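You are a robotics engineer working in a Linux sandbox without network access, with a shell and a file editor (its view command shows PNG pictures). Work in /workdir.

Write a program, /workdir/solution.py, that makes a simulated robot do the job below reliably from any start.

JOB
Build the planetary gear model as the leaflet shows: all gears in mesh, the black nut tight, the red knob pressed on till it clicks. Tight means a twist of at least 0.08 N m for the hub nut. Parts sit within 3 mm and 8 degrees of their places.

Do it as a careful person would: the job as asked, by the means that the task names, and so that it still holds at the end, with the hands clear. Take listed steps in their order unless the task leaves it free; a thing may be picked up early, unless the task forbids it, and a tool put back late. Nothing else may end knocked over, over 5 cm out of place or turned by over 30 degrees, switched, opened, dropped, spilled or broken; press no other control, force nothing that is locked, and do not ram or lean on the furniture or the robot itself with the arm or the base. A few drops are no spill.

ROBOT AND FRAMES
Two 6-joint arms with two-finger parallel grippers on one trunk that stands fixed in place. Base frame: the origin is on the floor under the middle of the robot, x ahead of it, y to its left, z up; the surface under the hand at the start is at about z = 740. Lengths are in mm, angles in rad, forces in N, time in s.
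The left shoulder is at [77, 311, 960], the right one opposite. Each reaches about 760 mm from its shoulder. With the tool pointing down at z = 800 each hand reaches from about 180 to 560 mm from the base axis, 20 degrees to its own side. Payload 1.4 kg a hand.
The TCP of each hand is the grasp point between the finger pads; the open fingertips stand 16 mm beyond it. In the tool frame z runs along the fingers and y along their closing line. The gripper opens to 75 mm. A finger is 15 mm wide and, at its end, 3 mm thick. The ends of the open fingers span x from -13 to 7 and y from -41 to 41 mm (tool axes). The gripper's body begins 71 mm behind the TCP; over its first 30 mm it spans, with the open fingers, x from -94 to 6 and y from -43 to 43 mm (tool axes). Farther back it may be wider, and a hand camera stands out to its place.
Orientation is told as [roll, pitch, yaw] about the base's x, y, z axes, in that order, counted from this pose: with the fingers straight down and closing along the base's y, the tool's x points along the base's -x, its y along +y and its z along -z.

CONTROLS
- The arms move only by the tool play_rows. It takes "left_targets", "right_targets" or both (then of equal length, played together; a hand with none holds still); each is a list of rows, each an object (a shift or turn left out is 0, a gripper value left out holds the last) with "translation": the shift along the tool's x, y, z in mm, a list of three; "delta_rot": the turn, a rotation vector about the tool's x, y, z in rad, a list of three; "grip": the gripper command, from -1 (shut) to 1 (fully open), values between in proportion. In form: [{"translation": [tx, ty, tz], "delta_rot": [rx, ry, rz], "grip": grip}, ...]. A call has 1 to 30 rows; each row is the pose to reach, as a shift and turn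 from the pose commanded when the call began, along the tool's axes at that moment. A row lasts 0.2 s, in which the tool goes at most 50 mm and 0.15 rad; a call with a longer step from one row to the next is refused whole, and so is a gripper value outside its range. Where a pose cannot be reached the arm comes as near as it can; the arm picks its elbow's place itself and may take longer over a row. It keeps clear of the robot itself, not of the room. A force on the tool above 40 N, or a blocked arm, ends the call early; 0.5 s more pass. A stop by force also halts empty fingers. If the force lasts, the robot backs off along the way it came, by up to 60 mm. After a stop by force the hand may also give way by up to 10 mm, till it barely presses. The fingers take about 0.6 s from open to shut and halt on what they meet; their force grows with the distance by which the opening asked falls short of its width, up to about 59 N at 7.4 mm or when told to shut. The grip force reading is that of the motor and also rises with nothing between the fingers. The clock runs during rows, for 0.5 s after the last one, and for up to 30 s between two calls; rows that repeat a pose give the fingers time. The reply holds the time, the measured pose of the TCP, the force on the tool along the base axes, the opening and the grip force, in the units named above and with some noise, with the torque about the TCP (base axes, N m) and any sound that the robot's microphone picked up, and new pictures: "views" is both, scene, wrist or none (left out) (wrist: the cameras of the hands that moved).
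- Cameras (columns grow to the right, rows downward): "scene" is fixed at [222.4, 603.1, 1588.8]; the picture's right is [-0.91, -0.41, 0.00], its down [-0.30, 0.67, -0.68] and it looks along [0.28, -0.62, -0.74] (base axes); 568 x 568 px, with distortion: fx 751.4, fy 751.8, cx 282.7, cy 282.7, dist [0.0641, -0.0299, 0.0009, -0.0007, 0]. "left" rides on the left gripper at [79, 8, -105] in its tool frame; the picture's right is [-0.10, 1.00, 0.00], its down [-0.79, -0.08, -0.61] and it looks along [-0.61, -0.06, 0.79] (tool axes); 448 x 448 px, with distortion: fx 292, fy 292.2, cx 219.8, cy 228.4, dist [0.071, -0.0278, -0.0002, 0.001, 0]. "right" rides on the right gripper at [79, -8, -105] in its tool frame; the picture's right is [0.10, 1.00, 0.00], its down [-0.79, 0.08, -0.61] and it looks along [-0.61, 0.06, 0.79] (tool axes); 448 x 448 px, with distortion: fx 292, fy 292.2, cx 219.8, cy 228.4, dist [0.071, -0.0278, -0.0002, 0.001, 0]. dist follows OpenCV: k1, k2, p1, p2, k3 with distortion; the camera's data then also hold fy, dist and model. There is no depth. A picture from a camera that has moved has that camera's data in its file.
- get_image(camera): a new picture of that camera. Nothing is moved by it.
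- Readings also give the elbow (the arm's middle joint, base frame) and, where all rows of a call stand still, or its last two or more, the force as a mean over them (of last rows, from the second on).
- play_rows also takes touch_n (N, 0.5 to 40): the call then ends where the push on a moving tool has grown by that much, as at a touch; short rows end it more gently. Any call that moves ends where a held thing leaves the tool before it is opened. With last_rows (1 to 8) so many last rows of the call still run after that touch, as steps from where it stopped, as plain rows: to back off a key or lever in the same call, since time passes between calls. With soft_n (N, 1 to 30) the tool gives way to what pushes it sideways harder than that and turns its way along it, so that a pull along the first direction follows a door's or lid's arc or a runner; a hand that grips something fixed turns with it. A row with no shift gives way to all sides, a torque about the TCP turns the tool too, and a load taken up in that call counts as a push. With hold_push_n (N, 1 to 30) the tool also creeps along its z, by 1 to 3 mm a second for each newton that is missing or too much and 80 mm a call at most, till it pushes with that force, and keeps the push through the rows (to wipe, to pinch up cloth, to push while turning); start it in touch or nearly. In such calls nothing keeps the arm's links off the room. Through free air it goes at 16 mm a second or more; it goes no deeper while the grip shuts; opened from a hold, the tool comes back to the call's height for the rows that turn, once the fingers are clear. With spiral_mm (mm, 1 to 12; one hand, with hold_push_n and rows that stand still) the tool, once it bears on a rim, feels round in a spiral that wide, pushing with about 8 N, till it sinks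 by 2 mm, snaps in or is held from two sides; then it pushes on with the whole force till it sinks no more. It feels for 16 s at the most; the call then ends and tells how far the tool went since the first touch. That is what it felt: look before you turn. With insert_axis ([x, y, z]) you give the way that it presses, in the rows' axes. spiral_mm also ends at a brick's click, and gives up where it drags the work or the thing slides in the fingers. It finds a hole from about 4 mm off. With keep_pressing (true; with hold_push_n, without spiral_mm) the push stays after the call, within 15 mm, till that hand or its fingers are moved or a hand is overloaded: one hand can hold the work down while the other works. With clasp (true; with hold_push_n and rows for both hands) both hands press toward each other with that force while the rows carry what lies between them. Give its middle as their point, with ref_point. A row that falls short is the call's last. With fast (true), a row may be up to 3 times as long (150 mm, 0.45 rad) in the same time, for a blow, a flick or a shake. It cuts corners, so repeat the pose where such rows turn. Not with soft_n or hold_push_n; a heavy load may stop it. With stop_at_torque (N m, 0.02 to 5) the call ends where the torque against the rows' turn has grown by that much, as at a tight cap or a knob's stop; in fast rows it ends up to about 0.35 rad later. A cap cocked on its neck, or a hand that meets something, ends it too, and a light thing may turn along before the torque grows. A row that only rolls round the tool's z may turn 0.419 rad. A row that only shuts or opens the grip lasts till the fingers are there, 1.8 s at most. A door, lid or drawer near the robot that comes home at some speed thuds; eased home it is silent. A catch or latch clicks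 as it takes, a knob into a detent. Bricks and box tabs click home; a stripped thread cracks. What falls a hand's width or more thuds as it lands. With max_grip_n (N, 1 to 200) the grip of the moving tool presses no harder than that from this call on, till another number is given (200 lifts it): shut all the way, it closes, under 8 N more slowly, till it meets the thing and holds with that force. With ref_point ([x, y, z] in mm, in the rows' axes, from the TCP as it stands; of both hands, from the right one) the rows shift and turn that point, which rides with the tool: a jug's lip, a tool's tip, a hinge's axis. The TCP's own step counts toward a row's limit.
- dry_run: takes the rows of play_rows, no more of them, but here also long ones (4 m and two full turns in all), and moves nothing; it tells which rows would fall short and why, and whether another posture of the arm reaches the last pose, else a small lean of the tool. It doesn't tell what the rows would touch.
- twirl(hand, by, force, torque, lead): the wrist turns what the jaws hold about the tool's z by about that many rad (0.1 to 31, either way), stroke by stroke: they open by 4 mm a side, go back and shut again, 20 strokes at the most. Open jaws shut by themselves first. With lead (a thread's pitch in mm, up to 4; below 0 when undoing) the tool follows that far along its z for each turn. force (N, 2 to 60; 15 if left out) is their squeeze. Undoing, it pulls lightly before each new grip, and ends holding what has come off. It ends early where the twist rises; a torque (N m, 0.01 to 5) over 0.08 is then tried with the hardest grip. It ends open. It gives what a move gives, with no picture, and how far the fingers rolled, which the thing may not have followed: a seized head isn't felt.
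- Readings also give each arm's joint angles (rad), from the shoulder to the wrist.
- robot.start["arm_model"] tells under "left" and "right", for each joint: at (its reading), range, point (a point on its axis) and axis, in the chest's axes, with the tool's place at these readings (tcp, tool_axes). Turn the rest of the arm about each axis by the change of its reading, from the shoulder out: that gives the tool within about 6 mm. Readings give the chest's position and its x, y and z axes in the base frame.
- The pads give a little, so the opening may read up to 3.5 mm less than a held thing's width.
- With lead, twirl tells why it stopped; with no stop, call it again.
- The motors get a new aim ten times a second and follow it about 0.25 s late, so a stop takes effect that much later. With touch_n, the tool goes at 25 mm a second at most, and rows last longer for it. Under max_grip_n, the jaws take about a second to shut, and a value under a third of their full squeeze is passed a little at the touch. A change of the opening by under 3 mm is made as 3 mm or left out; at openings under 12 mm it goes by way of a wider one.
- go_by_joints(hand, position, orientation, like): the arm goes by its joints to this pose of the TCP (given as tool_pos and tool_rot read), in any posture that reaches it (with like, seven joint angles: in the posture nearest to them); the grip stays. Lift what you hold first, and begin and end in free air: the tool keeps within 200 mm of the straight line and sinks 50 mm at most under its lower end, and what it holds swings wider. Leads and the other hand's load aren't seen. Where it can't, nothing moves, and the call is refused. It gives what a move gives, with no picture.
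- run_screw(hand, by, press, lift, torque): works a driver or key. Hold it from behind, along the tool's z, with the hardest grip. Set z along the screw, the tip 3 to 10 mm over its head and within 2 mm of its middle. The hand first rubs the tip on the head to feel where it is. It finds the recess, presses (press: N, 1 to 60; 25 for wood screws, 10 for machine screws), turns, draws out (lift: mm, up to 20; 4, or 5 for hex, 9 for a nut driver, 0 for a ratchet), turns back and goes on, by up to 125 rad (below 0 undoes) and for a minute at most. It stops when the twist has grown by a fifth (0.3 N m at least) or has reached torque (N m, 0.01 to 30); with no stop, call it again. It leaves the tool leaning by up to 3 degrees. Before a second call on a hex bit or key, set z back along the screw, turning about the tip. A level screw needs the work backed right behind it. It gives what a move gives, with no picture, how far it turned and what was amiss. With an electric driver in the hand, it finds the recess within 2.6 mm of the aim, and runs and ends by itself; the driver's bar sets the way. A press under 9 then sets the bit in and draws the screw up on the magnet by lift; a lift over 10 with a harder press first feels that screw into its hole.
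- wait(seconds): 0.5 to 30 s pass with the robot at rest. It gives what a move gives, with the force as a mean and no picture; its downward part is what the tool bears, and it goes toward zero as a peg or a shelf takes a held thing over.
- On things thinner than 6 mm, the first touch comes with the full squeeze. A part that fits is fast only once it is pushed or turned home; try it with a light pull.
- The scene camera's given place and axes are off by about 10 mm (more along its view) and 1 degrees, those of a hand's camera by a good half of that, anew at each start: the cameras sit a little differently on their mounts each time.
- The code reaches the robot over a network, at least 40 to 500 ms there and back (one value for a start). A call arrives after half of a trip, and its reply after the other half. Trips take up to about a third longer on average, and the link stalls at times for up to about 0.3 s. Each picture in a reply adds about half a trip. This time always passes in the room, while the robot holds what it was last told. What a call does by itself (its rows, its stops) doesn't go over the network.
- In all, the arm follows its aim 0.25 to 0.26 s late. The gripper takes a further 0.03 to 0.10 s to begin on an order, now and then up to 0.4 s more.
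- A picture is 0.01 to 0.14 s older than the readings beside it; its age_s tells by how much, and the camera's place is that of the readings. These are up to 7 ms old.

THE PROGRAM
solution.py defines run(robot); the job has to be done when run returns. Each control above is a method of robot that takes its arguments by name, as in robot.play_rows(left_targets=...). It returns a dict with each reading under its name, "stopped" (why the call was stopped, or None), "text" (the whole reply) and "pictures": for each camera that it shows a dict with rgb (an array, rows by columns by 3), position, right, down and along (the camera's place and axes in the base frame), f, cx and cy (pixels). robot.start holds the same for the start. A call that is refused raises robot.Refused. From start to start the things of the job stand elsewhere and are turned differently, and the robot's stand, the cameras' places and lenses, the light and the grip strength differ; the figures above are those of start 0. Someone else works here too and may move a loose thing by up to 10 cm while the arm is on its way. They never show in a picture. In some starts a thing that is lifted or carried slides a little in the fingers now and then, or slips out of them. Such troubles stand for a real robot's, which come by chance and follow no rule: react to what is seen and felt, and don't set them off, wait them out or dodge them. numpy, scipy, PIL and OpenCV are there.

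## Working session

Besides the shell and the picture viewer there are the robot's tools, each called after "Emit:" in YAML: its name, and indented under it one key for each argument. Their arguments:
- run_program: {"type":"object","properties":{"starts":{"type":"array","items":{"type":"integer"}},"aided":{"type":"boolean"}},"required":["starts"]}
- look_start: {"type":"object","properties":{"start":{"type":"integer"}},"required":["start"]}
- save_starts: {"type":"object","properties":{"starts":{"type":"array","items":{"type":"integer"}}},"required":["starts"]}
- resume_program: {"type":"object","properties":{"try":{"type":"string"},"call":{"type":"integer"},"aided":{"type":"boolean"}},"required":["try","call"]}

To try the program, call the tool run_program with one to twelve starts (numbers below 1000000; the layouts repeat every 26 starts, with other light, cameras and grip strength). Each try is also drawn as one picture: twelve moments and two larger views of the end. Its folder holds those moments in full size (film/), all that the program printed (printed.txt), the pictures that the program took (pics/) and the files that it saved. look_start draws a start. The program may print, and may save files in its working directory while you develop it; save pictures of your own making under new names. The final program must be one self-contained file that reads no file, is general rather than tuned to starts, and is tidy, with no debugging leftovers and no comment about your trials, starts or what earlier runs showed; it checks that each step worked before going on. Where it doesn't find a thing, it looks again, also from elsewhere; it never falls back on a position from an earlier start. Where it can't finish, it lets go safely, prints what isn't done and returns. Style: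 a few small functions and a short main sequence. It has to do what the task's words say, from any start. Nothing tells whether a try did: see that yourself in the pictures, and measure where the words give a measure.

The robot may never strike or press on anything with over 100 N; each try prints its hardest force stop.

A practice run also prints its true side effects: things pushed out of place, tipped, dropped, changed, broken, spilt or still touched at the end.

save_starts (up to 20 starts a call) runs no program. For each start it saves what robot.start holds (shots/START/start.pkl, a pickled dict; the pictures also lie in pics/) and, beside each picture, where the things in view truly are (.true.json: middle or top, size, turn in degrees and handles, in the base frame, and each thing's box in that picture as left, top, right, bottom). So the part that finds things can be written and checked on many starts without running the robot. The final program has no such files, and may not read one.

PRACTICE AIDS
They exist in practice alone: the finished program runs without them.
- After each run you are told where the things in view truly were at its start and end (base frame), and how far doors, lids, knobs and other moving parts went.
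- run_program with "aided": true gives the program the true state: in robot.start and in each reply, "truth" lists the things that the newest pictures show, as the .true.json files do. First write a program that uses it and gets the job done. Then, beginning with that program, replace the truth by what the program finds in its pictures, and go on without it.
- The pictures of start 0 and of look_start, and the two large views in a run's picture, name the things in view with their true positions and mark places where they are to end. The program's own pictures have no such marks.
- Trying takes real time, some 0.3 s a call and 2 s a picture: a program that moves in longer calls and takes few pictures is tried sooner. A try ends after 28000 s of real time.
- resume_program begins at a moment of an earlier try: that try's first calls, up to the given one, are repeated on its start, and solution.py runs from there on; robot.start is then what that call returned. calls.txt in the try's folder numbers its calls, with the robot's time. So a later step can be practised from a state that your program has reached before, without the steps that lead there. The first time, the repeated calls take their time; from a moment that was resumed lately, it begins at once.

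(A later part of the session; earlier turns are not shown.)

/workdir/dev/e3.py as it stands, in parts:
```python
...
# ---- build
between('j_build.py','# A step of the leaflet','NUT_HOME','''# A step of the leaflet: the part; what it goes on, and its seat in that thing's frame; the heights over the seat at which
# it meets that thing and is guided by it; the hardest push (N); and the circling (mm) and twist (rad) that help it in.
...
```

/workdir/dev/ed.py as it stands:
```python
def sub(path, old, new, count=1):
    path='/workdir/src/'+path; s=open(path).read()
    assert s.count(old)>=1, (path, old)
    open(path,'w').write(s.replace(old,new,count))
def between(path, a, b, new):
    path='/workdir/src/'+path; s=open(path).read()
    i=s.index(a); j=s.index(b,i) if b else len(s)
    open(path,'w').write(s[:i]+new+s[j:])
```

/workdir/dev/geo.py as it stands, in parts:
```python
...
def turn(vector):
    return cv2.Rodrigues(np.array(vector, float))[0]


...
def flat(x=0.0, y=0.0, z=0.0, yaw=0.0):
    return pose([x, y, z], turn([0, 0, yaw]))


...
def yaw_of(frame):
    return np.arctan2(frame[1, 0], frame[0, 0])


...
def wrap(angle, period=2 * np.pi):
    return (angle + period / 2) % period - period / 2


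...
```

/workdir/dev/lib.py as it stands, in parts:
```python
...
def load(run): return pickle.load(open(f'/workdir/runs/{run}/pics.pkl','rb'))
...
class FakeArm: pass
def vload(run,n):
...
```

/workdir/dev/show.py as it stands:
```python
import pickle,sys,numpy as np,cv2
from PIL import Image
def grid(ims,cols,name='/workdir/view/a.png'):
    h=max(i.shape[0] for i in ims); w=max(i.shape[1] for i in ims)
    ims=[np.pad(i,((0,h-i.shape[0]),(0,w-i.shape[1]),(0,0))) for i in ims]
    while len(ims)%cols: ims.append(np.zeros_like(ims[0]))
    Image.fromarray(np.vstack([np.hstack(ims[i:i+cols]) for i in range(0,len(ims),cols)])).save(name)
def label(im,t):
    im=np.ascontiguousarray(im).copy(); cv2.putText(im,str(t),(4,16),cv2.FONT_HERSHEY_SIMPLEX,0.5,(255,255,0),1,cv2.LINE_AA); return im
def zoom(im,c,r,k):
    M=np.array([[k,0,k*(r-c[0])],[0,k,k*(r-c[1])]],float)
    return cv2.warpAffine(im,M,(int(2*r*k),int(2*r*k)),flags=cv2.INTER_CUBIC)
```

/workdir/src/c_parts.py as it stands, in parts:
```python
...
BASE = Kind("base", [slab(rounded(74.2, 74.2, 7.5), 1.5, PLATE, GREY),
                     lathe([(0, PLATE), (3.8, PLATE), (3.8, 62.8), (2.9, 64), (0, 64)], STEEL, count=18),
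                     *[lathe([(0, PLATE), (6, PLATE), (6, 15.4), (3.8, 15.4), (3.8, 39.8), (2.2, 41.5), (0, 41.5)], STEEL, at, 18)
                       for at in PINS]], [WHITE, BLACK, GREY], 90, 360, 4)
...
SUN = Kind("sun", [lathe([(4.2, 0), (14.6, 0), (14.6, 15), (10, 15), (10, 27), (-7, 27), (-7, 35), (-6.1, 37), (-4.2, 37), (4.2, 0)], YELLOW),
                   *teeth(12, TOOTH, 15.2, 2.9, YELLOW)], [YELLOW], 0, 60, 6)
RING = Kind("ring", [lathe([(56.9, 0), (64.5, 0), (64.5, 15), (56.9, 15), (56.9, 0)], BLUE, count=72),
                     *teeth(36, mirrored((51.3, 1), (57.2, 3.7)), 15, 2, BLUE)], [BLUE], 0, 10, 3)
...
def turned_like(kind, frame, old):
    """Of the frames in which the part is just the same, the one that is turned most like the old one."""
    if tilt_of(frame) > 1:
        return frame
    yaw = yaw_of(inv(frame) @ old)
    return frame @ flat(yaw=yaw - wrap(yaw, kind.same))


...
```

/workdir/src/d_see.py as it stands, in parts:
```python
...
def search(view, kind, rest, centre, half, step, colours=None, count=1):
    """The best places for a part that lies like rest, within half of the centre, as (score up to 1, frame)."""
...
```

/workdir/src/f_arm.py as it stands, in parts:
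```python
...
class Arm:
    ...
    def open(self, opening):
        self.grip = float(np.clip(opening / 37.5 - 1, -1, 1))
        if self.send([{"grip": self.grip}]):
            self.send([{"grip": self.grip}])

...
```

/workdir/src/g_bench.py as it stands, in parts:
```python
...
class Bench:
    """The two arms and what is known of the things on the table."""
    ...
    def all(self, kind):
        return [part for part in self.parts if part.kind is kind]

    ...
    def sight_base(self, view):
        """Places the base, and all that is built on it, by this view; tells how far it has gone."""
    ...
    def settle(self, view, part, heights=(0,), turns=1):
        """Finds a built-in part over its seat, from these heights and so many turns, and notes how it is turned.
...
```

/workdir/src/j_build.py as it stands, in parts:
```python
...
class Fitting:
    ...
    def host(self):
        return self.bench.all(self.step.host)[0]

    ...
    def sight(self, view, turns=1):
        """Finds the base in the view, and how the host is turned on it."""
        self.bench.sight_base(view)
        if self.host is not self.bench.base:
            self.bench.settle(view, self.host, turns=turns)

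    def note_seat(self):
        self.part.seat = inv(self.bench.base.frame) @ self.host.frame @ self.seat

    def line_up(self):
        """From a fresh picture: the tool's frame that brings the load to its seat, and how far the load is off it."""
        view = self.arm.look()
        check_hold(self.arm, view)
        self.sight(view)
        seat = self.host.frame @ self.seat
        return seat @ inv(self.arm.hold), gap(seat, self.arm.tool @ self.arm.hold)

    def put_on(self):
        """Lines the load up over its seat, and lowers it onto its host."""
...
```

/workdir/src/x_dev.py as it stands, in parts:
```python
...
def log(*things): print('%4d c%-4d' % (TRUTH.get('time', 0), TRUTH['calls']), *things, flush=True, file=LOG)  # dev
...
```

View /workdir/view/a.png

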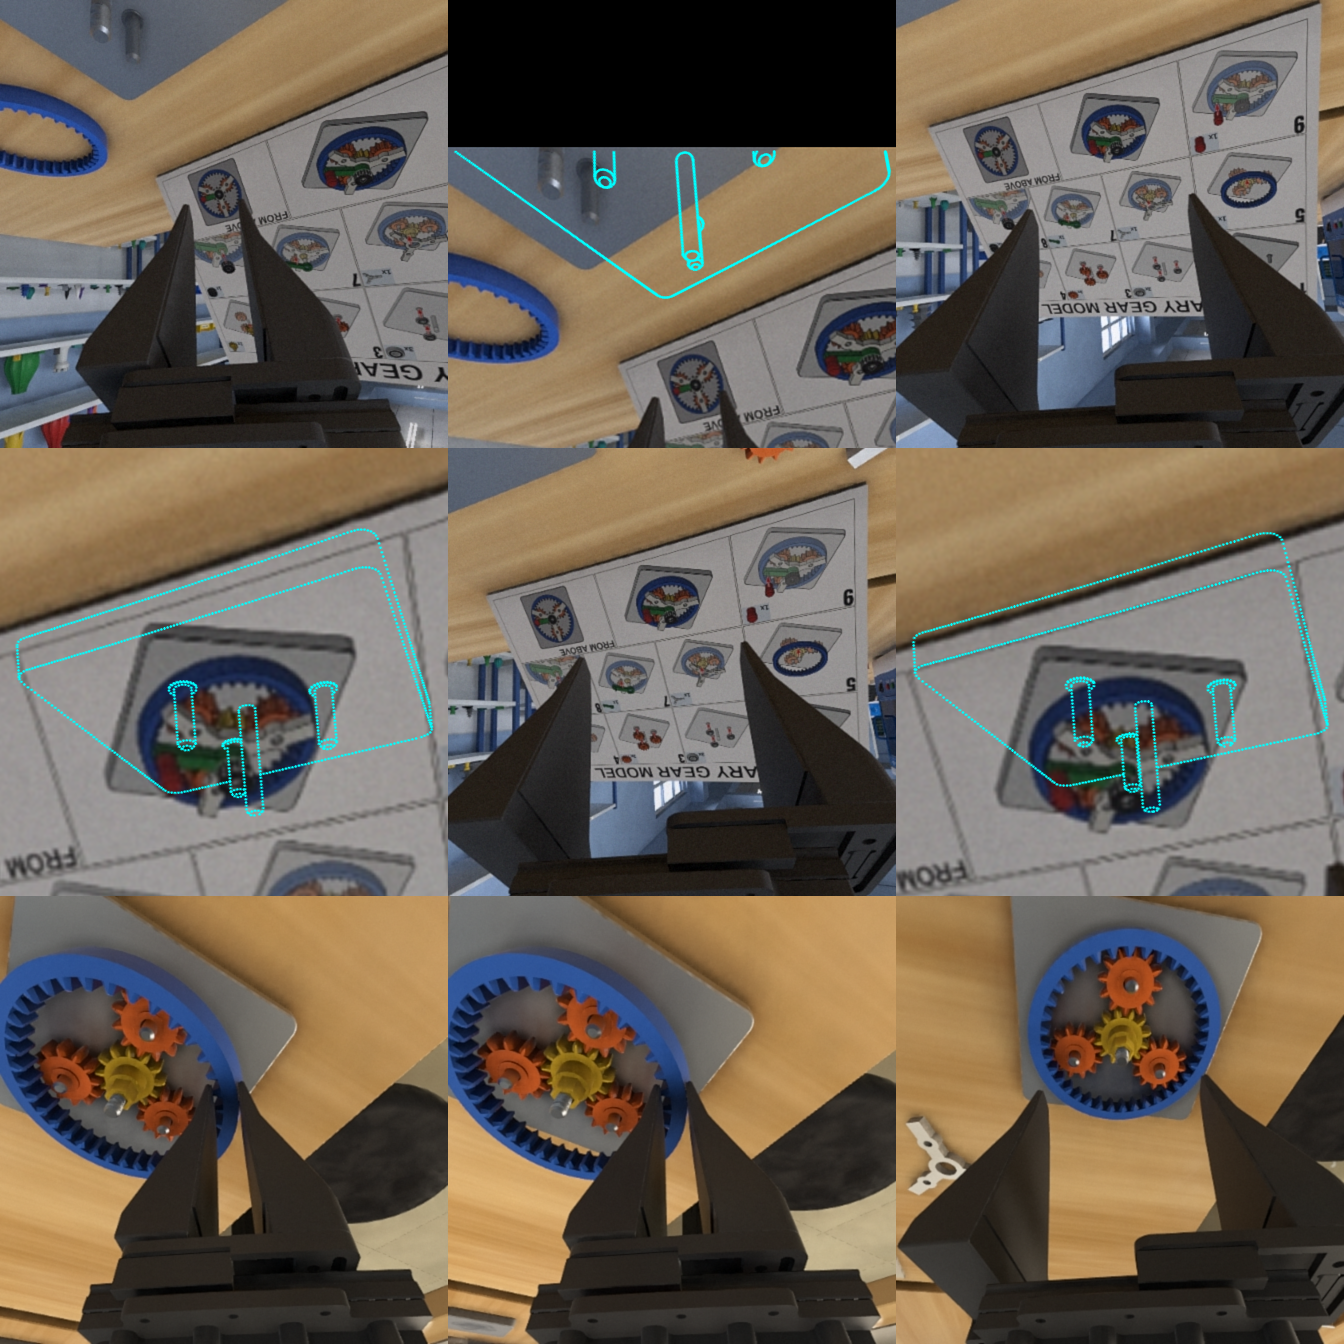

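```bash
cd /workdir; awk '$1>=1085 && $1<=1140' runs/026_start27/log.txt | cut -c1-200; echo; awk '/checkpoint the knob/,0' runs/026_start27/log.txt | cut -c1-200 | tail -75
```

```text
1088 c466    notice crank ['0.64', '0.65']
1088 c466    noticed 129 crank [ 716.1 -483.5  751.1] [5.5 1.1 1.1] TRUE-me [-4.1  1.5 -1.1] foot [740.0, 760.0] tilt 0 yaw 15.0
1088 c466  plan crank right [ 389.6 -431.8  740. ] cost 3.44 tilt 0.81 rolls [0.5, 1.0]
1092 c469    notice crank ['0.61', '0.62']
1092 c469    noticed 130 crank [ 717.8 -481.8  752.2] [1.6 1.7 1.1] TRUE-me [-5.8 -0.2 -2.2] foot [740.0, 760.0] tilt 0 yaw 15.0
1096 c470     land [ 2.8  0.7 -1.2] [-0.  -0.2  0.2] [ -2.3 -14.6  22.6  -3.8  -1.4   0.5] [  2.7   6.6 -17.9   5.3  -2.    4.6]
1100 c471     sink [-0.8  2.6 -4.5] [0.3 0.3 0.1]
1103 c472     sink [-0.   1.6 -3.1] [0.3 0.1 0. ]
1107 c473     sink [-0.8  2.3 -3.4] [0.5 0.4 0.2]
1108 c474     shut 21.4 26
1109 c475  MISHAP Mishap('the fingers missed the crank') 
1114 c478  checkpoint the crank put on
1118 c481    notice crank ['0.67']
1118 c481    noticed 131 crank [ 714.6 -486.6  750.4] [-3.2 -4.9 -1.7] TRUE-me [ 1.4  2.6 -0.4] foot [740.0, 760.0] tilt 0 yaw 15.0
1125 c485    base 132 [-0.2  0.4  0.2 -0.   0.  -0.1] 0.53
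1125 c485    settle 132 sun [ 0.   0.1  0.1  0.5 -0.1 -0.2] 0.26 col 0.51 TRUE-me [ 1.2  1.  -3.3] foot [754.0, 791.0] tilt 0 yaw 118.0
1125 c485  plan crank right [ 389.6 -431.8  740. ] cost 4.52 tilt 0.81 rolls [0.5, 1.0]
1134 c489    notice crank ['0.63', '0.63']
1134 c489    noticed 133 crank [ 722.3 -483.2  753.2] [7.7 3.4 2.7] TRUE-me [-6.3 -0.8 -3.2] foot [740.0, 760.0] tilt 0 yaw 15.0
1134 c489  plan crank right [ 389.6 -431.8  740. ] cost 3.63 tilt 0.81 rolls [0.5, 1.0]
1138 c492    notice crank ['0.61', '0.61']
1138 c492    noticed 134 crank [ 723.7 -482.7  753.3] [1.4 0.6 0.1] TRUE-me [-7.7 -1.3 -3.3] foot [740.0, 760.0] tilt 0 yaw 15.0

1740 c759    noticed 171 knob [ 408.7 -400.   749.4] [ 0.5 -0.7  0.5] TRUE-me [ 0.3  3.  -0.4] foot [740.0, 758.0] tilt 90 yaw 32.0
1740 c759  plan knob right [ 390. -460.  740.] cost 3.56 tilt 0.78 rolls [0.9, 1.0]
1746 c763    notice knob ['0.36', '0.20', '0.37']
1746 c763    noticed 172 knob [ 407.4 -400.3  749.4] [-1.4 -0.3 -0. ] TRUE-me [ 1.6  3.3 -0.4] foot [740.0, 758.0] tilt 90 yaw 32.0
1750 c764     land [ 1.2 -0.5  2.8] [-0.2 -0.3 -0.1] [-0.6  9.5 -0.1 -1.2  0.4  2.1] [ 2.1 -3.7 -6.6  3.4 -0.6  4.4]
1753 c765     sink [ 1.7 -1.  -0.6] [-0.3 -0.3 -0.1]
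1755 c766     shut 17.8 18.8
1761 c769    hold 173 [ 0.5  0.2  0.3 -0.   0.1 -0.1] 0.60
1766 c770     put [ 1.7  0.6  0.1  0.  -0.   0. ]
1771 c773  checkpoint the knob put on
1778 c777    base 174 [ 1.3 -0.1  0.4 -0.  -0.  -0.1] 0.53
1778 c777    settle 174 crank [-0.1  0.1 -0.   0.7  2.3 -0. ] 0.45 col 0.91 TRUE-me [ 0.5 -0.7 -1.7] foot [778.0, 802.0] tilt 3 yaw -6.0
1778 c777  plan knob right final cost 0.28 tilt 0.00 rolls [0.2, 0.1]
1785 c780    notice knob ['0.52', '0.26', '0.52']
1785 c780    noticed 175 knob [ 389.3 -461.6  754.2] [ 1.  -1.   1.2] TRUE-me [ 1.7  2.6 -1.2] foot [740.0, 766.0] tilt 0 yaw 61.0
1785 c780  plan knob right final cost -0.71 tilt 0.01 rolls [0.2, 0.1]
1788 c783    notice knob ['0.44', '0.65', '0.05']
1788 c783    noticed 176 knob [ 427.1 -403.3  753. ] [37.8 58.3 -1.2] TRUE-me [2.9 2.3 0. ] foot [740.0, 766.0] tilt 0 yaw 62.0
1788 c783  plan knob right final cost 0.38 tilt 0.03 rolls [-0.0, 0.1]
1796 c788    notice knob ['0.55', '0.33', '0.55']
1796 c788    noticed 177 knob [ 428.5 -403.4  753.1] [ 1.3 -0.1  0.1] TRUE-me [ 1.5  2.4 -0.1] foot [740.0, 766.0] tilt 0 yaw 62.0
1800 c789     land [-0.4  0.1 -1.8] [0.2 0.3 0. ] [ 1.  -6.9  3.2 -1.8 -2.4 -1.5] [ 1.7 -0.9 -7.9  4.1  0.4  5. ]
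1803 c790     sink [-0.6 -0.7 -1.6] [-0.2  0.1 -0.1]
1805 c791     shut 17.3 18.8
1812 c795    hold 178 [ 0.2  0.1  0.1 -0.   0.2 -0.1] 0.53
1812 c795    base 178 [-1.8 -0.2  0.6  0.   0.   0.2] 0.52
1812 c795    settle 178 crank [-0.2 -0.1 -0.1 -0.6  2.7 -0.1] 0.47 col 0.86 TRUE-me [ 2.3 -0.6 -2. ] foot [778.0, 802.0] tilt 3 yaw -6.0
1817 c796     land [-0.6 -1.3 -0. ] [-0.   0.1  0.1] [ 2.4  1.9 -3.5 -0.1 -0.2 -4.6] [ 0.8 -1.7 -6.5  4.2  0.4  6.8]
1817 c797    hold 179 [-0.   0.   0.  -0.  -0.1 -0.1] 0.54
1817 c797    base 179 [ 1.  -0.5  0.2  0.1  0.  -0.2] 0.53
1817 c797    settle 179 crank [-0.1 -0.2 -0.4 -0.6  2.7  0. ] 0.43 col 0.86 TRUE-me [ 1.2  0.2 -1.9] foot [778.0, 802.0] tilt 3 yaw -6.0
1823 c799    hold 180 [ 0.1  0.   0.  -0.1 -0.1  0. ] 0.51
1823 c799    base 180 [ 0.3  0.3 -0.8  0.  -0.   0. ] 0.53
1823 c799    settle 180 crank [-0.2 -0.1 -0.5  0.9  2.1 -0.3] 0.41 col 0.82 TRUE-me [ 1.   0.2 -1.2] foot [777.0, 802.0] tilt 4 yaw -6.0
1823 c799     press 0.1 [-0.7  2.5  8.1 -1.3  0.6  0.7] TRUE-me [ 0.8 -0.1 -0.1] foot [797.0, 824.0] tilt 2 yaw 102.0
1831 c801    hold 181 [ 0.  -0.  -0.1 -0.1 -0.1 -0. ] 0.49
1831 c801    base 181 [-0.6 -0.1  0.3  0.  -0.  -0. ] 0.54
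1831 c801    settle 181 crank [-0.  -0.2 -0.5  0.4  2.8  0.1] 0.42 col 0.81 TRUE-me [ 1.4  0.2 -1.2] foot [777.0, 802.0] tilt 4 yaw -6.0
1831 c801     press 0.25 [-0.8  2.4  8.8  1.1 -1.1 -0.3] TRUE-me [ 1.4  0.4 -0.5] foot [798.0, 824.0] tilt 2 yaw 101.0
1839 c803    hold 182 [ 0.1 -0.  -0.1  0.  -0.1 -0.1] 0.54
1839 c803    base 182 [-0.1 -0.   0.2 -0.   0.  -0. ] 0.54
1839 c803    settle 182 crank [-0.1 -0.2 -0.5  0.7  2.7 -1. ] 0.42 col 0.81 TRUE-me [ 1.5  0.6 -1.4] foot [777.0, 802.0] tilt 4 yaw -7.0
1839 c803     press 0.45 [-0.7  2.3  8.6 -0.1 -0.4  1. ] TRUE-me [ 1.5  0.1 -0.6] foot [797.0, 824.0] tilt 2 yaw 101.0
1847 c805    hold 183 [-0.   0.  -0.  -0.   0.3  0.2] 0.52
1847 c805    base 183 [-0.   0.3 -0.4  0.  -0.   0.1] 0.54
1847 c805    settle 183 crank [-0.1 -0.1 -0.4  0.7  2.1 -0.1] 0.41 col 0.80 TRUE-me [ 1.6  0.2 -1.4] foot [777.0, 802.0] tilt 4 yaw -7.0
1847 c805     press 0.7 [-0.6  2.6  8.1  0.4  0.3 -0.1] TRUE-me [ 1.5 -0.4 -0.4] foot [797.0, 824.0] tilt 2 yaw 100.0
1853 c809    hold 184 [ 0.1 -0.1 -0.1  0.  -0.4 -0.3] 0.50
1853 c809    base 184 [-0.8 -1.9  2.1 -0.   0.  -0.2] 0.52
1853 c809    settle 184 crank [-0.1 -0.1 -0.3  0.6  2.5  0.2] 0.47 col 0.88 TRUE-me [ 2.4  2.1 -3.5] foot [778.0, 802.0] tilt 3 yaw -7.0
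1858 c810     land [ 0.2 -1.7 -0.3] [-0.2  0.1 -0.2] [ 3.7 -1.4  0.5 -1.6  2.4 -0.5] [-0.7 -1.1 -6.7  4.8 -0.5  7. ]
1858 c811    hold 185 [ 0.   0.  -0.1  0.   0.  -0. ] 0.55
1858 c811    base 185 [ 1.   1.6 -1.6  0.  -0.   0.1] 0.53
1858 c811    settle 185 crank [-0.2 -0.1 -0.5 -0.1  2.2  0.1] 0.45 col 0.84 TRUE-me [ 1.6  0.3 -1.9] foot [778.0, 802.0] tilt 3 yaw -7.0
1864 c813    hold 186 [ 0.   0.1 -0.1 -0.1  0.1  0. ] 0.47
1864 c813    base 186 [ 0.2  0.  -0.3  0.  -0.  -0.1] 0.53
1864 c813    settle 186 crank [-0.3 -0.3 -0.4 -0.5  1.3 -0.4] 0.40 col 0.81 TRUE-me [ 1.6  0.6 -2. ] foot [778.0, 802.0] tilt 3 yaw -8.0
1864 c813     press 0.1 [ 0.3  0.5 -0.   0.3  1.1  0.6] TRUE-me [ 1.5 -0.1 -1.3] foot [790.0, 816.0] tilt 2 yaw 101.0
1872 c815    hold 187 [ 0.1 -0.  -0.1  0.1  0.2  0. ] 0.48
1872 c815    base 187 [-0.7  0.   0.  -0.   0.   0.2] 0.55
1872 c815    settle 187 crank [-0.3 -0.2 -0.5  0.6  1.7 -0.3] 0.40 col 0.78 TRUE-me [ 2.2  0.8 -1.8] foot [777.0, 802.0] tilt 4 yaw -8.0
1872 c815     press 0.25 [ 0.1  0.  -0.2 -1.2 -0.5  0.1] TRUE-me [ 1.6 -0.6 -1.7] foot [789.0, 816.0] tilt 1 yaw 100.0
1880 c817    hold 188 [ 0.2 -0.1 -0.2  0.  -0.1  0. ] 0.49
1880 c817    base 188 [ 0.2  0.5  0.5  0.   0.  -0. ] 0.55
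1880 c817    settle 188 crank [-0.3 -0.3 -0.6 -0.3  2.3  0.5] 0.43 col 0.77 TRUE-me [ 1.9  0.  -2. ] foot [777.0, 802.0] tilt 4 yaw -7.0
1880 c817     press 0.45 [-0.   0.1 -0.2  0.7 -0.9  0. ] TRUE-me [ 1.3 -0.3 -1.6] foot [789.0, 815.0] tilt 1 yaw 101.0
1889 c818     robot: ['heard: snap']
1889 c819    hold 189 [-0.1  0.1  0.  -0.   1.5  0. ] 0.47
1889 c819    base 189 [-0.6 -0.2  0.  -0.   0.  -0.1] 0.53
1889 c819    settle 189 crank [-0.3 -0.4 -0.4 -1.2  0.9 -0.6] 0.39 col 0.73 TRUE-me [ 2.8  0.4 -2.8] foot [777.0, 803.0] tilt 4 yaw -7.0
1889 c819     press 0.7 [ 0.1  0.8 -2.7  0.1  2.6  0.3] TRUE-me [ 2.7  0.2 -1.7] foot [787.0, 814.0] tilt 3 yaw 101.0
1896 c823    base 190 [-0.6 -0.3  0.9 -0.   0.   0.1] 0.53
1896 c823    settle 190 crank [-0.3 -0.3 -0.4 -0.9  0.8  0.5] 0.40 col 0.78 TRUE-me [ 3.3  0.4 -3.7] foot [778.0, 802.0] tilt 3 yaw -7.0
1896 c823    settle 190 knob [ 0.1 -0.1 -1.   0.4  1.2 -0.5] 0.50 col 0.88 TRUE-me [ 3.5  0.1 -3.3] foot [788.0, 815.0] tilt 3 yaw 100.0
1901 c824  checkpoint end
```

```bash
cd /workdir; awk '/checkpoint the crank/,0' runs/026_start36/log.txt | grep -E "press|settle|tight|turned|robot|checkpoint" | cut -c1-200; echo;  grep -E "keeper" runs/026_start41/log.txt | cut -c1-200 | tail -5
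```

```text
1348 c571  checkpoint the crank put on
1362 c576    settle 193 sun [ 0.1 -0.1  0.   0.6 -0.5 44.1] 0.38 col 0.64 TRUE-me [ 0.9  0.4 -2.1] foot [754.0, 791.0] tilt 0 yaw -103.0
1391 c590    settle 196 sun [ 0.  -0.1  0.   0.2  0.3  0.3] 0.33 col 0.23 TRUE-me [ 1.6 -1.4 -2.3] foot [754.0, 791.0] tilt 0 yaw -103.0
1396 c592    settle 197 sun [ 0.  -0.1  0.1  0.3  0.2  0.7] 0.35 col 0.24 TRUE-me [ 2.5 -2.2 -1.1] foot [754.0, 791.0] tilt 0 yaw -103.0
1401 c594    settle 198 sun [ 0.  -0.   0.1  0.   0.6 -1. ] 0.36 col 0.35 TRUE-me [ 3.3 -1.6 -0.7] foot [754.0, 791.0] tilt 0 yaw -102.0
1401 c594     press 0.1 [ 0.  -0.2  0.4  0.1 -0.5  1.2] TRUE-me [ 2.5 -2.1 -0.7] foot [781.0, 801.0] tilt 0 yaw -162.0
1409 c596    settle 199 sun [-0.2  0.1 -0.1 -0.3  0.5 -1.9] 0.37 col 0.38 TRUE-me [ 3.1 -1.5 -1.1] foot [754.0, 791.0] tilt 0 yaw -105.0
1409 c596     press 0.25 [-0.2 -0.1  0.4  0.3  0.5  1.5] TRUE-me [ 3.6 -1.8 -1.6] foot [781.0, 802.0] tilt 1 yaw -164.0
1415 c600    settle 200 sun [-0.1  0.1  0.  -0.1  0.2  0.2] 0.37 col 0.34 TRUE-me [ 3.  -0.1 -2.8] foot [754.0, 791.0] tilt 0 yaw -105.0
1415 c600    settle 200 crank [ 0.1  0.1 -0.7  0.2  0.2  1.6] 0.52 col 0.95 TRUE-me [ 2.3 -0.6 -1.9] foot [781.0, 801.0] tilt 0 yaw -164.0
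1415 c600  checkpoint the nut put on
1456 c619     press 0.1 [ 0.5  0.2  1.  -0.1 -0.4  0.3] TRUE-me [ 1.6 -1.5 -0. ] foot [799.0, 815.0] tilt 0 yaw -133.0
1463 c621     press 0.25 [ 0.5  0.2  1.1  0.1 -0.1  0.1] TRUE-me [ 1.   0.6 -0.9] foot [799.0, 815.0] tilt 0 yaw -133.0
1472 c625     turned [0.08, 0.15, 0.05, 0.12] TRUE-me [1.5 0.7 0.2] foot [799.0, 815.0] tilt 0 yaw -133.0
1477 c629    settle 207 nut [ 0.6 -0.1  1.3  0.3  1.  -3.8] 0.54 col 0.91 TRUE-me [ 1.8 -1.2 -1.1] foot [799.0, 814.0] tilt 0 yaw 111.0
1477 c629  checkpoint the nut tightened
1489 c633    settle 208 nut [-0.3 -0.4  0.1  0.9 -0.3 -3.3] 0.53 col 0.92 TRUE-me [ 0.9 -0.8 -0.3] foot [799.0, 814.0] tilt 0 yaw 111.0
1508 c641     turned [0.1, 0.1, 0.09, 0.12, 0.11, 0.13] TRUE-me [ 0.5 -1.3 -0.3] foot [799.0, 814.0] tilt 0 yaw 111.0
1518 c645    settle 209 nut [-0.3 -0.4 -0.6  0.8 -0.3 -1.7] 0.51 col 0.92 TRUE-me [ 0.6 -0.2 -1.2] foot [798.0, 813.0] tilt 0 yaw -114.0
1537 c653     turned [0.15, 0.12, 0.1, 0.11, 0.1, 0.13] TRUE-me [ 0.2 -0.7 -1.2] foot [798.0, 813.0] tilt 0 yaw -114.0
1547 c657    settle 210 nut [-0.4 -0.4 -0.8  0.6 -0.4 -1.4] 0.51 col 0.93 TRUE-me [ 0.7 -0.1 -1.3] foot [798.0, 813.0] tilt 0 yaw 25.0
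1566 c665     turned [0.1, 0.11, 0.13, 0.07, 0.11, 0.1] TRUE-me [ 0.3 -0.6 -1.3] foot [798.0, 813.0] tilt 0 yaw 25.0
1576 c669    settle 211 nut [-0.2 -0.3 -0.5  1.  -0.1 -0.2] 0.47 col 0.94 TRUE-me [ 0.2  0.4 -1.9] foot [797.0, 812.0] tilt 0 yaw 167.0
1595 c677     turned [0.12, 0.11, 0.12, 0.1, 0.14, 0.13] TRUE-me [-0.  -0.  -1.9] foot [797.0, 812.0] tilt 0 yaw 167.0
1605 c681    settle 212 nut [-0.3 -0.3 -0.9  0.6 -0.3  3.1] 0.46 col 0.95 TRUE-me [ 0.7 -0.3 -1. ] foot [796.0, 811.0] tilt 0 yaw -51.0
1625 c689     turned [0.11, 0.11, 0.1, 0.08, 0.13, 0.1] TRUE-me [ 0.4 -0.7 -1. ] foot [796.0, 811.0] tilt 0 yaw -51.0
1635 c693    settle 213 nut [-0.3 -0.4 -0.8  0.6 -0.3  1.1] 0.48 col 0.93 TRUE-me [ 0.8 -0.3 -1.1] foot [795.0, 810.0] tilt 0 yaw 89.0
1655 c701     turned [0.08, 0.09, 0.07, 0.11, 0.12, 0.1] TRUE-me [ 0.5 -0.8 -1.1] foot [795.0, 810.0] tilt 0 yaw 89.0
1665 c705    settle 214 nut [-0.3 -0.3 -0.8  0.9 -0.3 -1. ] 0.47 col 0.92 TRUE-me [ 0.8 -0.5 -1. ] foot [794.0, 809.0] tilt 0 yaw -134.0
1684 c713     turned [0.08, 0.12, 0.13, 0.13, 0.12, 0.09] TRUE-me [ 0.5 -0.9 -1. ] foot [794.0, 809.0] tilt 0 yaw -134.0
1695 c717    settle 215 nut [-0.3 -0.4 -0.8  0.8 -0.3  0. ] 0.48 col 0.91 TRUE-me [ 0.8 -0.4 -1.4] foot [794.0, 809.0] tilt 0 yaw 1.0
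1725 c737     turned [0.09, 0.08, 0.1, 0.09, 0.08, 0.1] TRUE-me [ 0.5 -0.9 -1.4] foot [794.0, 809.0] tilt 0 yaw 1.0
1736 c741    settle 216 nut [-0.3 -0.4 -0.7  0.6 -0.3 -0.3] 0.45 col 0.94 TRUE-me [ 0.7 -0.3 -2. ] foot [793.0, 808.0] tilt 0 yaw 132.0
1767 c761     turned [0.13, 0.11, 0.14, 0.14, 0.11, 0.07] TRUE-me [ 0.4 -0.8 -2. ] foot [793.0, 808.0] tilt 0 yaw 132.0
1777 c765    settle 217 nut [-0.2 -0.3 -0.7  0.8 -0.4 -1.1] 0.44 col 0.95 TRUE-me [ 0.7 -0.2 -1.1] foot [792.0, 807.0] tilt 0 yaw -91.0
1790 c772     tight [0.1, 0.13, 0.11, 0.14, 0.14, 0.11, 0.07, 0.1, 0.14, 0.23, 0.23, 0.71] 0.1
1795 c775    settle 218 nut [-0.2 -0.3 -0.3  0.8 -0.5 -2.9] 0.46 col 0.95 TRUE-me [ 1.5 -0.6 -2.1] foot [792.0, 807.0] tilt 0 yaw -134.0
1798 c776  checkpoint the knob put on
1804 c779    settle 219 crank [ 0.2  0.1 -0.1  0.5 -0.  -0. ] 0.53 col 0.93 TRUE-me [ 2.4  0.4 -1.9] foot [781.0, 801.0] tilt 0 yaw -165.0
1849 c798  checkpoint the knob put on
1856 c802    settle 223 crank [ 0.2  0.1 -0.1  0.4 -0.1  0. ] 0.52 col 0.92 TRUE-me [ 1.4 -0.6 -3.3] foot [781.0, 801.0] tilt 0 yaw -165.0
1880 c815    settle 226 crank [-0.  -0.  -0.2  0.3 -0.   0.1] 0.56 col 0.92 TRUE-me [ 1.7  0.9 -2.9] foot [781.0, 801.0] tilt 0 yaw -165.0
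1888 c818    settle 227 crank [ 0.  -0.1 -0.3  0.2  0.   0. ] 0.54 col 0.82 TRUE-me [ 2.5 -0.9 -1.7] foot [781.0, 801.0] tilt 0 yaw -165.0
1893 c820    settle 228 crank [ 0.2 -0.1  0.1 -0.7  0.3  0.4] 0.47 col 0.54 TRUE-me [ 2.6 -1.4 -2. ] foot [780.0, 802.0] tilt 1 yaw -165.0
1893 c820     press 0.1 [ 0.3 -0.1  0.3  1.  -0.6 -0.4] TRUE-me [ 2.8 -0.7 -1.6] foot [792.0, 818.0] tilt 0 yaw 118.0
1901 c822    settle 229 crank [ 0.  -0.1 -0.  -0.7 -0.2  0.4] 0.46 col 0.56 TRUE-me [ 2.9 -0.5 -2.2] foot [780.0, 802.0] tilt 2 yaw -165.0
1901 c822     press 0.25 [-0.3 -0.1  0.3 -0.3  0.2 -0.5] TRUE-me [ 2.5  0.1 -1.6] foot [791.0, 818.0] tilt 1 yaw 118.0
1909 c824    settle 230 crank [-0.  -0.1 -0.  -0.5 -0.5  0.1] 0.48 col 0.59 TRUE-me [ 2.7 -0.3 -2. ] foot [780.0, 802.0] tilt 2 yaw -164.0
1909 c824     press 0.45 [-0.5 -0.1  0.8 -0.1  0.  -0.4] TRUE-me [ 2.7 -0.5 -1.7] foot [792.0, 818.0] tilt 1 yaw 119.0
1917 c825     robot: ['heard: snap']
1917 c826    settle 231 crank [-0.  -0.1 -0.2 -0.7 -0.  -0. ] 0.48 col 0.58 TRUE-me [ 3.1 -0.3 -2.3] foot [780.0, 802.0] tilt 1 yaw -164.0
1917 c826     press 0.7 [-0.1 -0.1 -0.4  0.3 -0.9 -0.1] TRUE-me [ 2.8 -0.4 -2.1] foot [791.0, 817.0] tilt 1 yaw 119.0
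1923 c830    settle 232 crank [-0.1 -0.1 -0.3  0.4  0.9 -0.1] 0.44 col 0.66 TRUE-me [ 2.3  0.7 -3. ] foot [781.0, 801.0] tilt 0 yaw -164.0
1923 c830    settle 232 knob [-0.3 -0.1  0.4  0.1 -1.1 -1.8] 0.54 col 0.89 TRUE-me [ 3.   0.7 -3.9] foot [791.0, 817.0] tilt 0 yaw 119.0
1929 c831  checkpoint end

1043 c474    noticed 139 keeper [366.6 461.8 744.1] [-1.3  0.9 -0.4] TRUE-me [-5.6 -8.8 -0.1] foot [740.0, 749.0] tilt 0 yaw 121.0
1043 c474  plan keeper left final cost -0.09 tilt 0.02 rolls [0.0, 0.2]
1046 c477    notice keeper ['0.58', '0.58']
1046 c477    noticed 140 keeper [367.  463.1 743.9] [ 0.4  1.4 -0.1] TRUE-me [ -6.  -10.1   0.1] foot [740.0, 749.0] tilt 0 yaw 121.0
1085 c495    settle 145 keeper [ 0.2  0.8 -1.6 -0.3  0.1  0.4] 0.57 col 0.79 TRUE-me [-7.7  6.2  0.3] foot [769.0, 778.0] tilt 0 yaw 60.0
```

```bash
cd /workdir/dev; cat > endz.py <<'E'
import sys,glob,pickle
for run in sorted(sum([glob.glob('../runs/%s*'%a) for a in sys.argv[1:]],[])):
    T={}
    for f in sorted(glob.glob(run+'/v*.pkl'))[-12:]:
        for t in pickle.load(open(f,'rb'))['truth'] or []: T[t['name'],t.get('id') or tuple(round(c/20) for c in t['centre'][:2]) if 'planet' in t['name'] or 'ball' in t['name'] else 0]=t
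    print(run[8:],' '.join('%s %d-%d t%d|'%(k[0].split()[-1][:3] if 'gear' not in k[0] else k[0][:3],t['foot_top_z'][0]-700,t['foot_top_z'][1]-700,t['tilt']) for k,t in sorted(T.items())))
print(t)
E
python endz.py 026; cd ..;  awk '/checkpoint the keeper/,/checkpoint the crank/' runs/026_start41/log.txt | tail -22| cut -c1-200
```

```text
026_start27 bea 55-62 t0| bea 55-62 t0| bea 55-62 t0| arm 78-102 t3| kno 88-115 t3| gea 40-104 t0| nut 92-107 t0| lea 40-305 t0| pla 55-70 t0| pla 55-70 t0| pla 55-70 t0| rin 54-69 t0| sun 54-91 t0| kee 70-79 t0|
026_start28 bea 55-62 t0| bea 55-62 t0| bea 55-62 t0| arm 78-102 t3| kno 88-115 t3| gea 40-104 t0| nut 92-107 t0| lea 40-305 t0| pla 55-71 t0| pla 55-71 t0| pla 55-71 t0| rin 54-69 t0| sun 54-91 t0| kee 70-80 t0|
026_start31 bea 55-62 t0| bea 55-62 t0| arm 78-102 t3| kno 88-115 t3| gea 40-104 t0| nut 92-107 t0| pla 55-71 t0| pla 55-71 t0| pla 55-70 t0| rin 54-69 t0| sun 54-91 t0| kee 70-80 t0|
026_start32 bea 52-59 t0| bea 52-59 t0| bea 44-61 t23| arm 40-60 t0| kno 40-58 t90| gea 40-104 t0| nut 40-55 t0| lea 40-305 t0| pla 40-55 t0| pla 40-55 t0| pla 40-55 t0| rin 40-55 t0| sun 40-77 t0| kee 40-49 t0|
026_start33 bea 55-62 t0| bea 55-62 t0| bea 55-62 t0| arm 78-102 t3| kno 88-115 t3| gea 40-104 t0| nut 92-107 t0| pla 55-71 t0| pla 55-70 t0| pla 55-70 t0| rin 54-69 t0| sun 54-91 t0| kee 70-79 t0|
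026_start36 bea 55-62 t0| bea 55-62 t0| bea 55-62 t0| arm 81-101 t0| kno 91-117 t0| gea 40-104 t0| nut 92-107 t0| lea 40-305 t0| pla 55-71 t0| pla 55-71 t0| pla 55-70 t0| rin 54-69 t0| sun 54-91 t0| kee 70-80 t0|
026_start38 bea 55-62 t0| bea 55-62 t0| bea 55-62 t0| arm 78-102 t3| kno 88-115 t3| gea 40-104 t0| nut 92-107 t0| pla 55-70 t0| pla 55-70 t0| pla 55-70 t0| rin 54-69 t0| sun 54-91 t0| kee 70-79 t0|
026_start39 bea 55-62 t0| bea 55-62 t0| bea 55-62 t0| arm 78-102 t3| kno 88-116 t3| gea 40-104 t0| nut 92-107 t0| lea 40-305 t0| pla 55-71 t0| pla 55-71 t0| pla 55-71 t0| rin 54-69 t0| sun 54-91 t0| kee 70-80 t0|
026_start40 bea 55-62 t0| bea 55-62 t0| bea 55-62 t0| arm 40-60 t0| kno 40-58 t90| gea 40-104 t0| nut 40-55 t0| lea 40-305 t0| pla 55-71 t0| pla 55-71 t0| pla 55-71 t0| rin 52-84 t6| sun 54-91 t0| kee 40-49 t0|
026_start41 bea 55-62 t0| bea 55-62 t0| bea 55-62 t0| arm 78-102 t3| kno 88-115 t3| gea 40-104 t0| nut 92-107 t0| pla 55-71 t0| pla 55-71 t0| pla 55-70 t0| rin 54-69 t0| sun 54-91 t0| kee 69-78 t0|
026_start42 bea 55-62 t0| bea 55-62 t0| bea 55-62 t0| arm 78-102 t3| kno 88-115 t3| gea 40-104 t0| nut 92-107 t0| pla 55-71 t0| pla 55-70 t0| pla 55-71 t0| rin 54-69 t0| sun 54-91 t0| kee 70-80 t0|
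026_start43 bea 55-62 t1| bea 55-62 t0| bea 55-62 t1| arm 78-102 t3| kno 89-115 t3| gea 40-104 t0| nut 92-107 t0| pla 55-71 t0| pla 55-71 t0| pla 55-71 t1| rin 54-69 t0| sun 54-91 t0| kee 70-80 t0|
{'name': 'crank knob', 'centre': [304.0, -256.0, 802.0], 'size': [18.0, 19.0, 26.0], 'yaw': 55.0, 'tilt': 3, 'foot_top_z': [789.0, 815.0]}
1043 c474    notice keeper ['0.58', '0.58']
1043 c474    noticed 139 keeper [366.6 461.8 744.1] [-1.3  0.9 -0.4] TRUE-me [-5.6 -8.8 -0.1] foot [740.0, 749.0] tilt 0 yaw 121.0
1043 c474  plan keeper left final cost -0.09 tilt 0.02 rolls [0.0, 0.2]
1046 c477    notice keeper ['0.58', '0.58']
1046 c477    noticed 140 keeper [367.  463.1 743.9] [ 0.4  1.4 -0.1] TRUE-me [ -6.  -10.1   0.1] foot [740.0, 749.0] tilt 0 yaw 121.0
1050 c478     land [0.9 0.6 1.7] [-0.1 -0.2 -0.2] [-1.3  3.6  3.4 -3.8  3.   4. ] [ 1.8 -0.7 -5.4  0.1 -4.4  0.7]
1053 c479     sink [ 1.3 -0.2  0.3] [ 0.1 -0.1  0. ]
1054 c480     shut 16.7 19
1064 c485    hold 141 [-0.3  0.1  0.3 -0.1 -0.1  2.5] 0.57
1064 c485    base 141 [ 0.4 -1.7 -0.6  0.   0.   0.4] 0.48
1068 c486     land [0.6 1.1 0.4] [-0.2 -0.3 -0.1] [-2.5  7.  -8.3  7.6 -1.3  3.7] [ 2.8 -3.4 -2.1 -3.  -3.9 -0.8]
1068 c487    hold 142 [-0.   0.   0.  -0.2  0.1 -0.1] 0.55
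1068 c487    base 142 [-0.7 -1.   0.1 -0.   0.  -0.4] 0.51
1072 c489    hold 143 [ 0.  -0.  -0.  -0.1  0.1  0.1] 0.45
1072 c489    base 143 [-0.   0.1 -0.2 -0.  -0.  -0. ] 0.51
1072 c489     press 0.1 [-0.3  0.4 -0.2 -0.1  0.4 -0.2] TRUE-me [-8.3  8.1 -0.3] foot [770.0, 780.0] tilt 0 yaw 60.0
1079 c491    hold 144 [ 0.   0.  -0.1  0.1  0.  -0.1] 0.45
1079 c491    base 144 [-0.6  0.6 -0.9  0.   0.   0. ] 0.50
1079 c491     press 0.25 [ 0.2  1.2 -0.   0.3 -0.1 -0.2] TRUE-me [-7.1  6.7  0.4] foot [770.0, 780.0] tilt 0 yaw 60.0
1085 c495    base 145 [ 0.5  0.9  0.7 -0.   0.   0. ] 0.49
1085 c495    settle 145 keeper [ 0.2  0.8 -1.6 -0.3  0.1  0.4] 0.57 col 0.79 TRUE-me [-7.7  6.2  0.3] foot [769.0, 778.0] tilt 0 yaw 60.0
1085 c495  checkpoint the crank put on
```

```bash
cd /workdir/dev; cat > e4.py <<'E'
from ed import *
sub('j_build.py','''    def note_seat(self):''','''    def match_teeth(self, view):
        """Turns the ring's seat so that its teeth meet the gaps of all three planets: back by a third of the sun's turn."""
        sun = self.bench.all(SUN)[0]
        self.bench.settle(view, sun, turns=SUN.twins)
        self.seat = turned_like(RING, self.step.seat @ flat(yaw=-yaw_of(sun.seat) / 3), self.seat)

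    def note_seat(self):''')
sub('j_build.py','''        self.sight(view)
        seat = self.host.frame @ self.seat
''','''        self.sight(view)
        if self.step.kind is RING and self.part.seat is None:
            self.match_teeth(view)
        seat = self.host.frame @ self.seat
''')
E
python e4.py; cat > t17.py <<'E'
from lib import *
import re,lib
lib.log=lambda *a:None
def fake(v):
    b=Bench.__new__(Bench); b.parts=v.parts
    for p,s in zip(b.parts,v.d['seats']): p.seat=s; p.home=s is not None
    b.base=b.all(BASE)[0]; a=FakeArm(); a.load=v.d['load'] and min(b.all(v.load.kind),key=lambda p:(p.seat is not None)); a.hold=v.d['load'] and v.d['load'][1]; v.arm=a; b.arms=[a]
    return b
if __name__=='__main__':
  for f in sorted(glob.glob('../runs/026*/log.txt')):
    run=f.split('/')[2]; kind=None; last=None; out=[]
    for l in open(f):
        m=re.search(r'checkpoint the (\w+)',l)
        if m: kind=m[1]
        m=re.search(r'hold (\d+)',l)
        if m: last=int(m[1])
        if kind=='ring' and 'press 0.1' in l and len(out)<8:
            for n in last-2,last-1:
                v=vload(run,n); b=fake(v); b.sight_base(v); s=b.all(SUN)[0]; y0=yaw_of(s.seat); h=b.settle(v,s,turns=6)
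                T={t['name']:t for t in v.d['truth']}; ty=T['sun gear']['yaw']-T['gear base']['yaw']
                out.append('%.0f>%.0f%s'%(wrap(np.degrees(y0)-ty,30),wrap(np.degrees(yaw_of(s.seat))-ty,30),'!' if h==np.inf else ''))
    print(run,out)
E
python t17.py
```

```text
026_start27 ['1>1', '1>0']
026_start28 ['0>-1', '0>-1', '-3>0', '-3>0', '-2>0', '-2>1', '-5>-2', '-5>1']
026_start31 ['0>0', '0>0']
026_start32 []
026_start33 ['-0>-0', '-0>-1']
026_start36 ['1>1', '1>1', '1>1', '1>1', '2>0', '2>-0', '2>1', '2>1']
026_start38 ['-0>-0', '-0>-0']
026_start39 ['-0>-0', '-0>-0']
026_start40 ['-0>-0', '-0>-0', '-4>-1', '-4>-1', '-4>-0', '-4>-0', '-3>-1', '-3>-1']
026_start41 ['-0>-0', '-0>-1']
026_start42 ['1>0', '1>0']
026_start43 ['0>-0', '0>-1', '1>-0', '1>-1', '2>-0', '2>-1', '1>-1', '1>-1']
```

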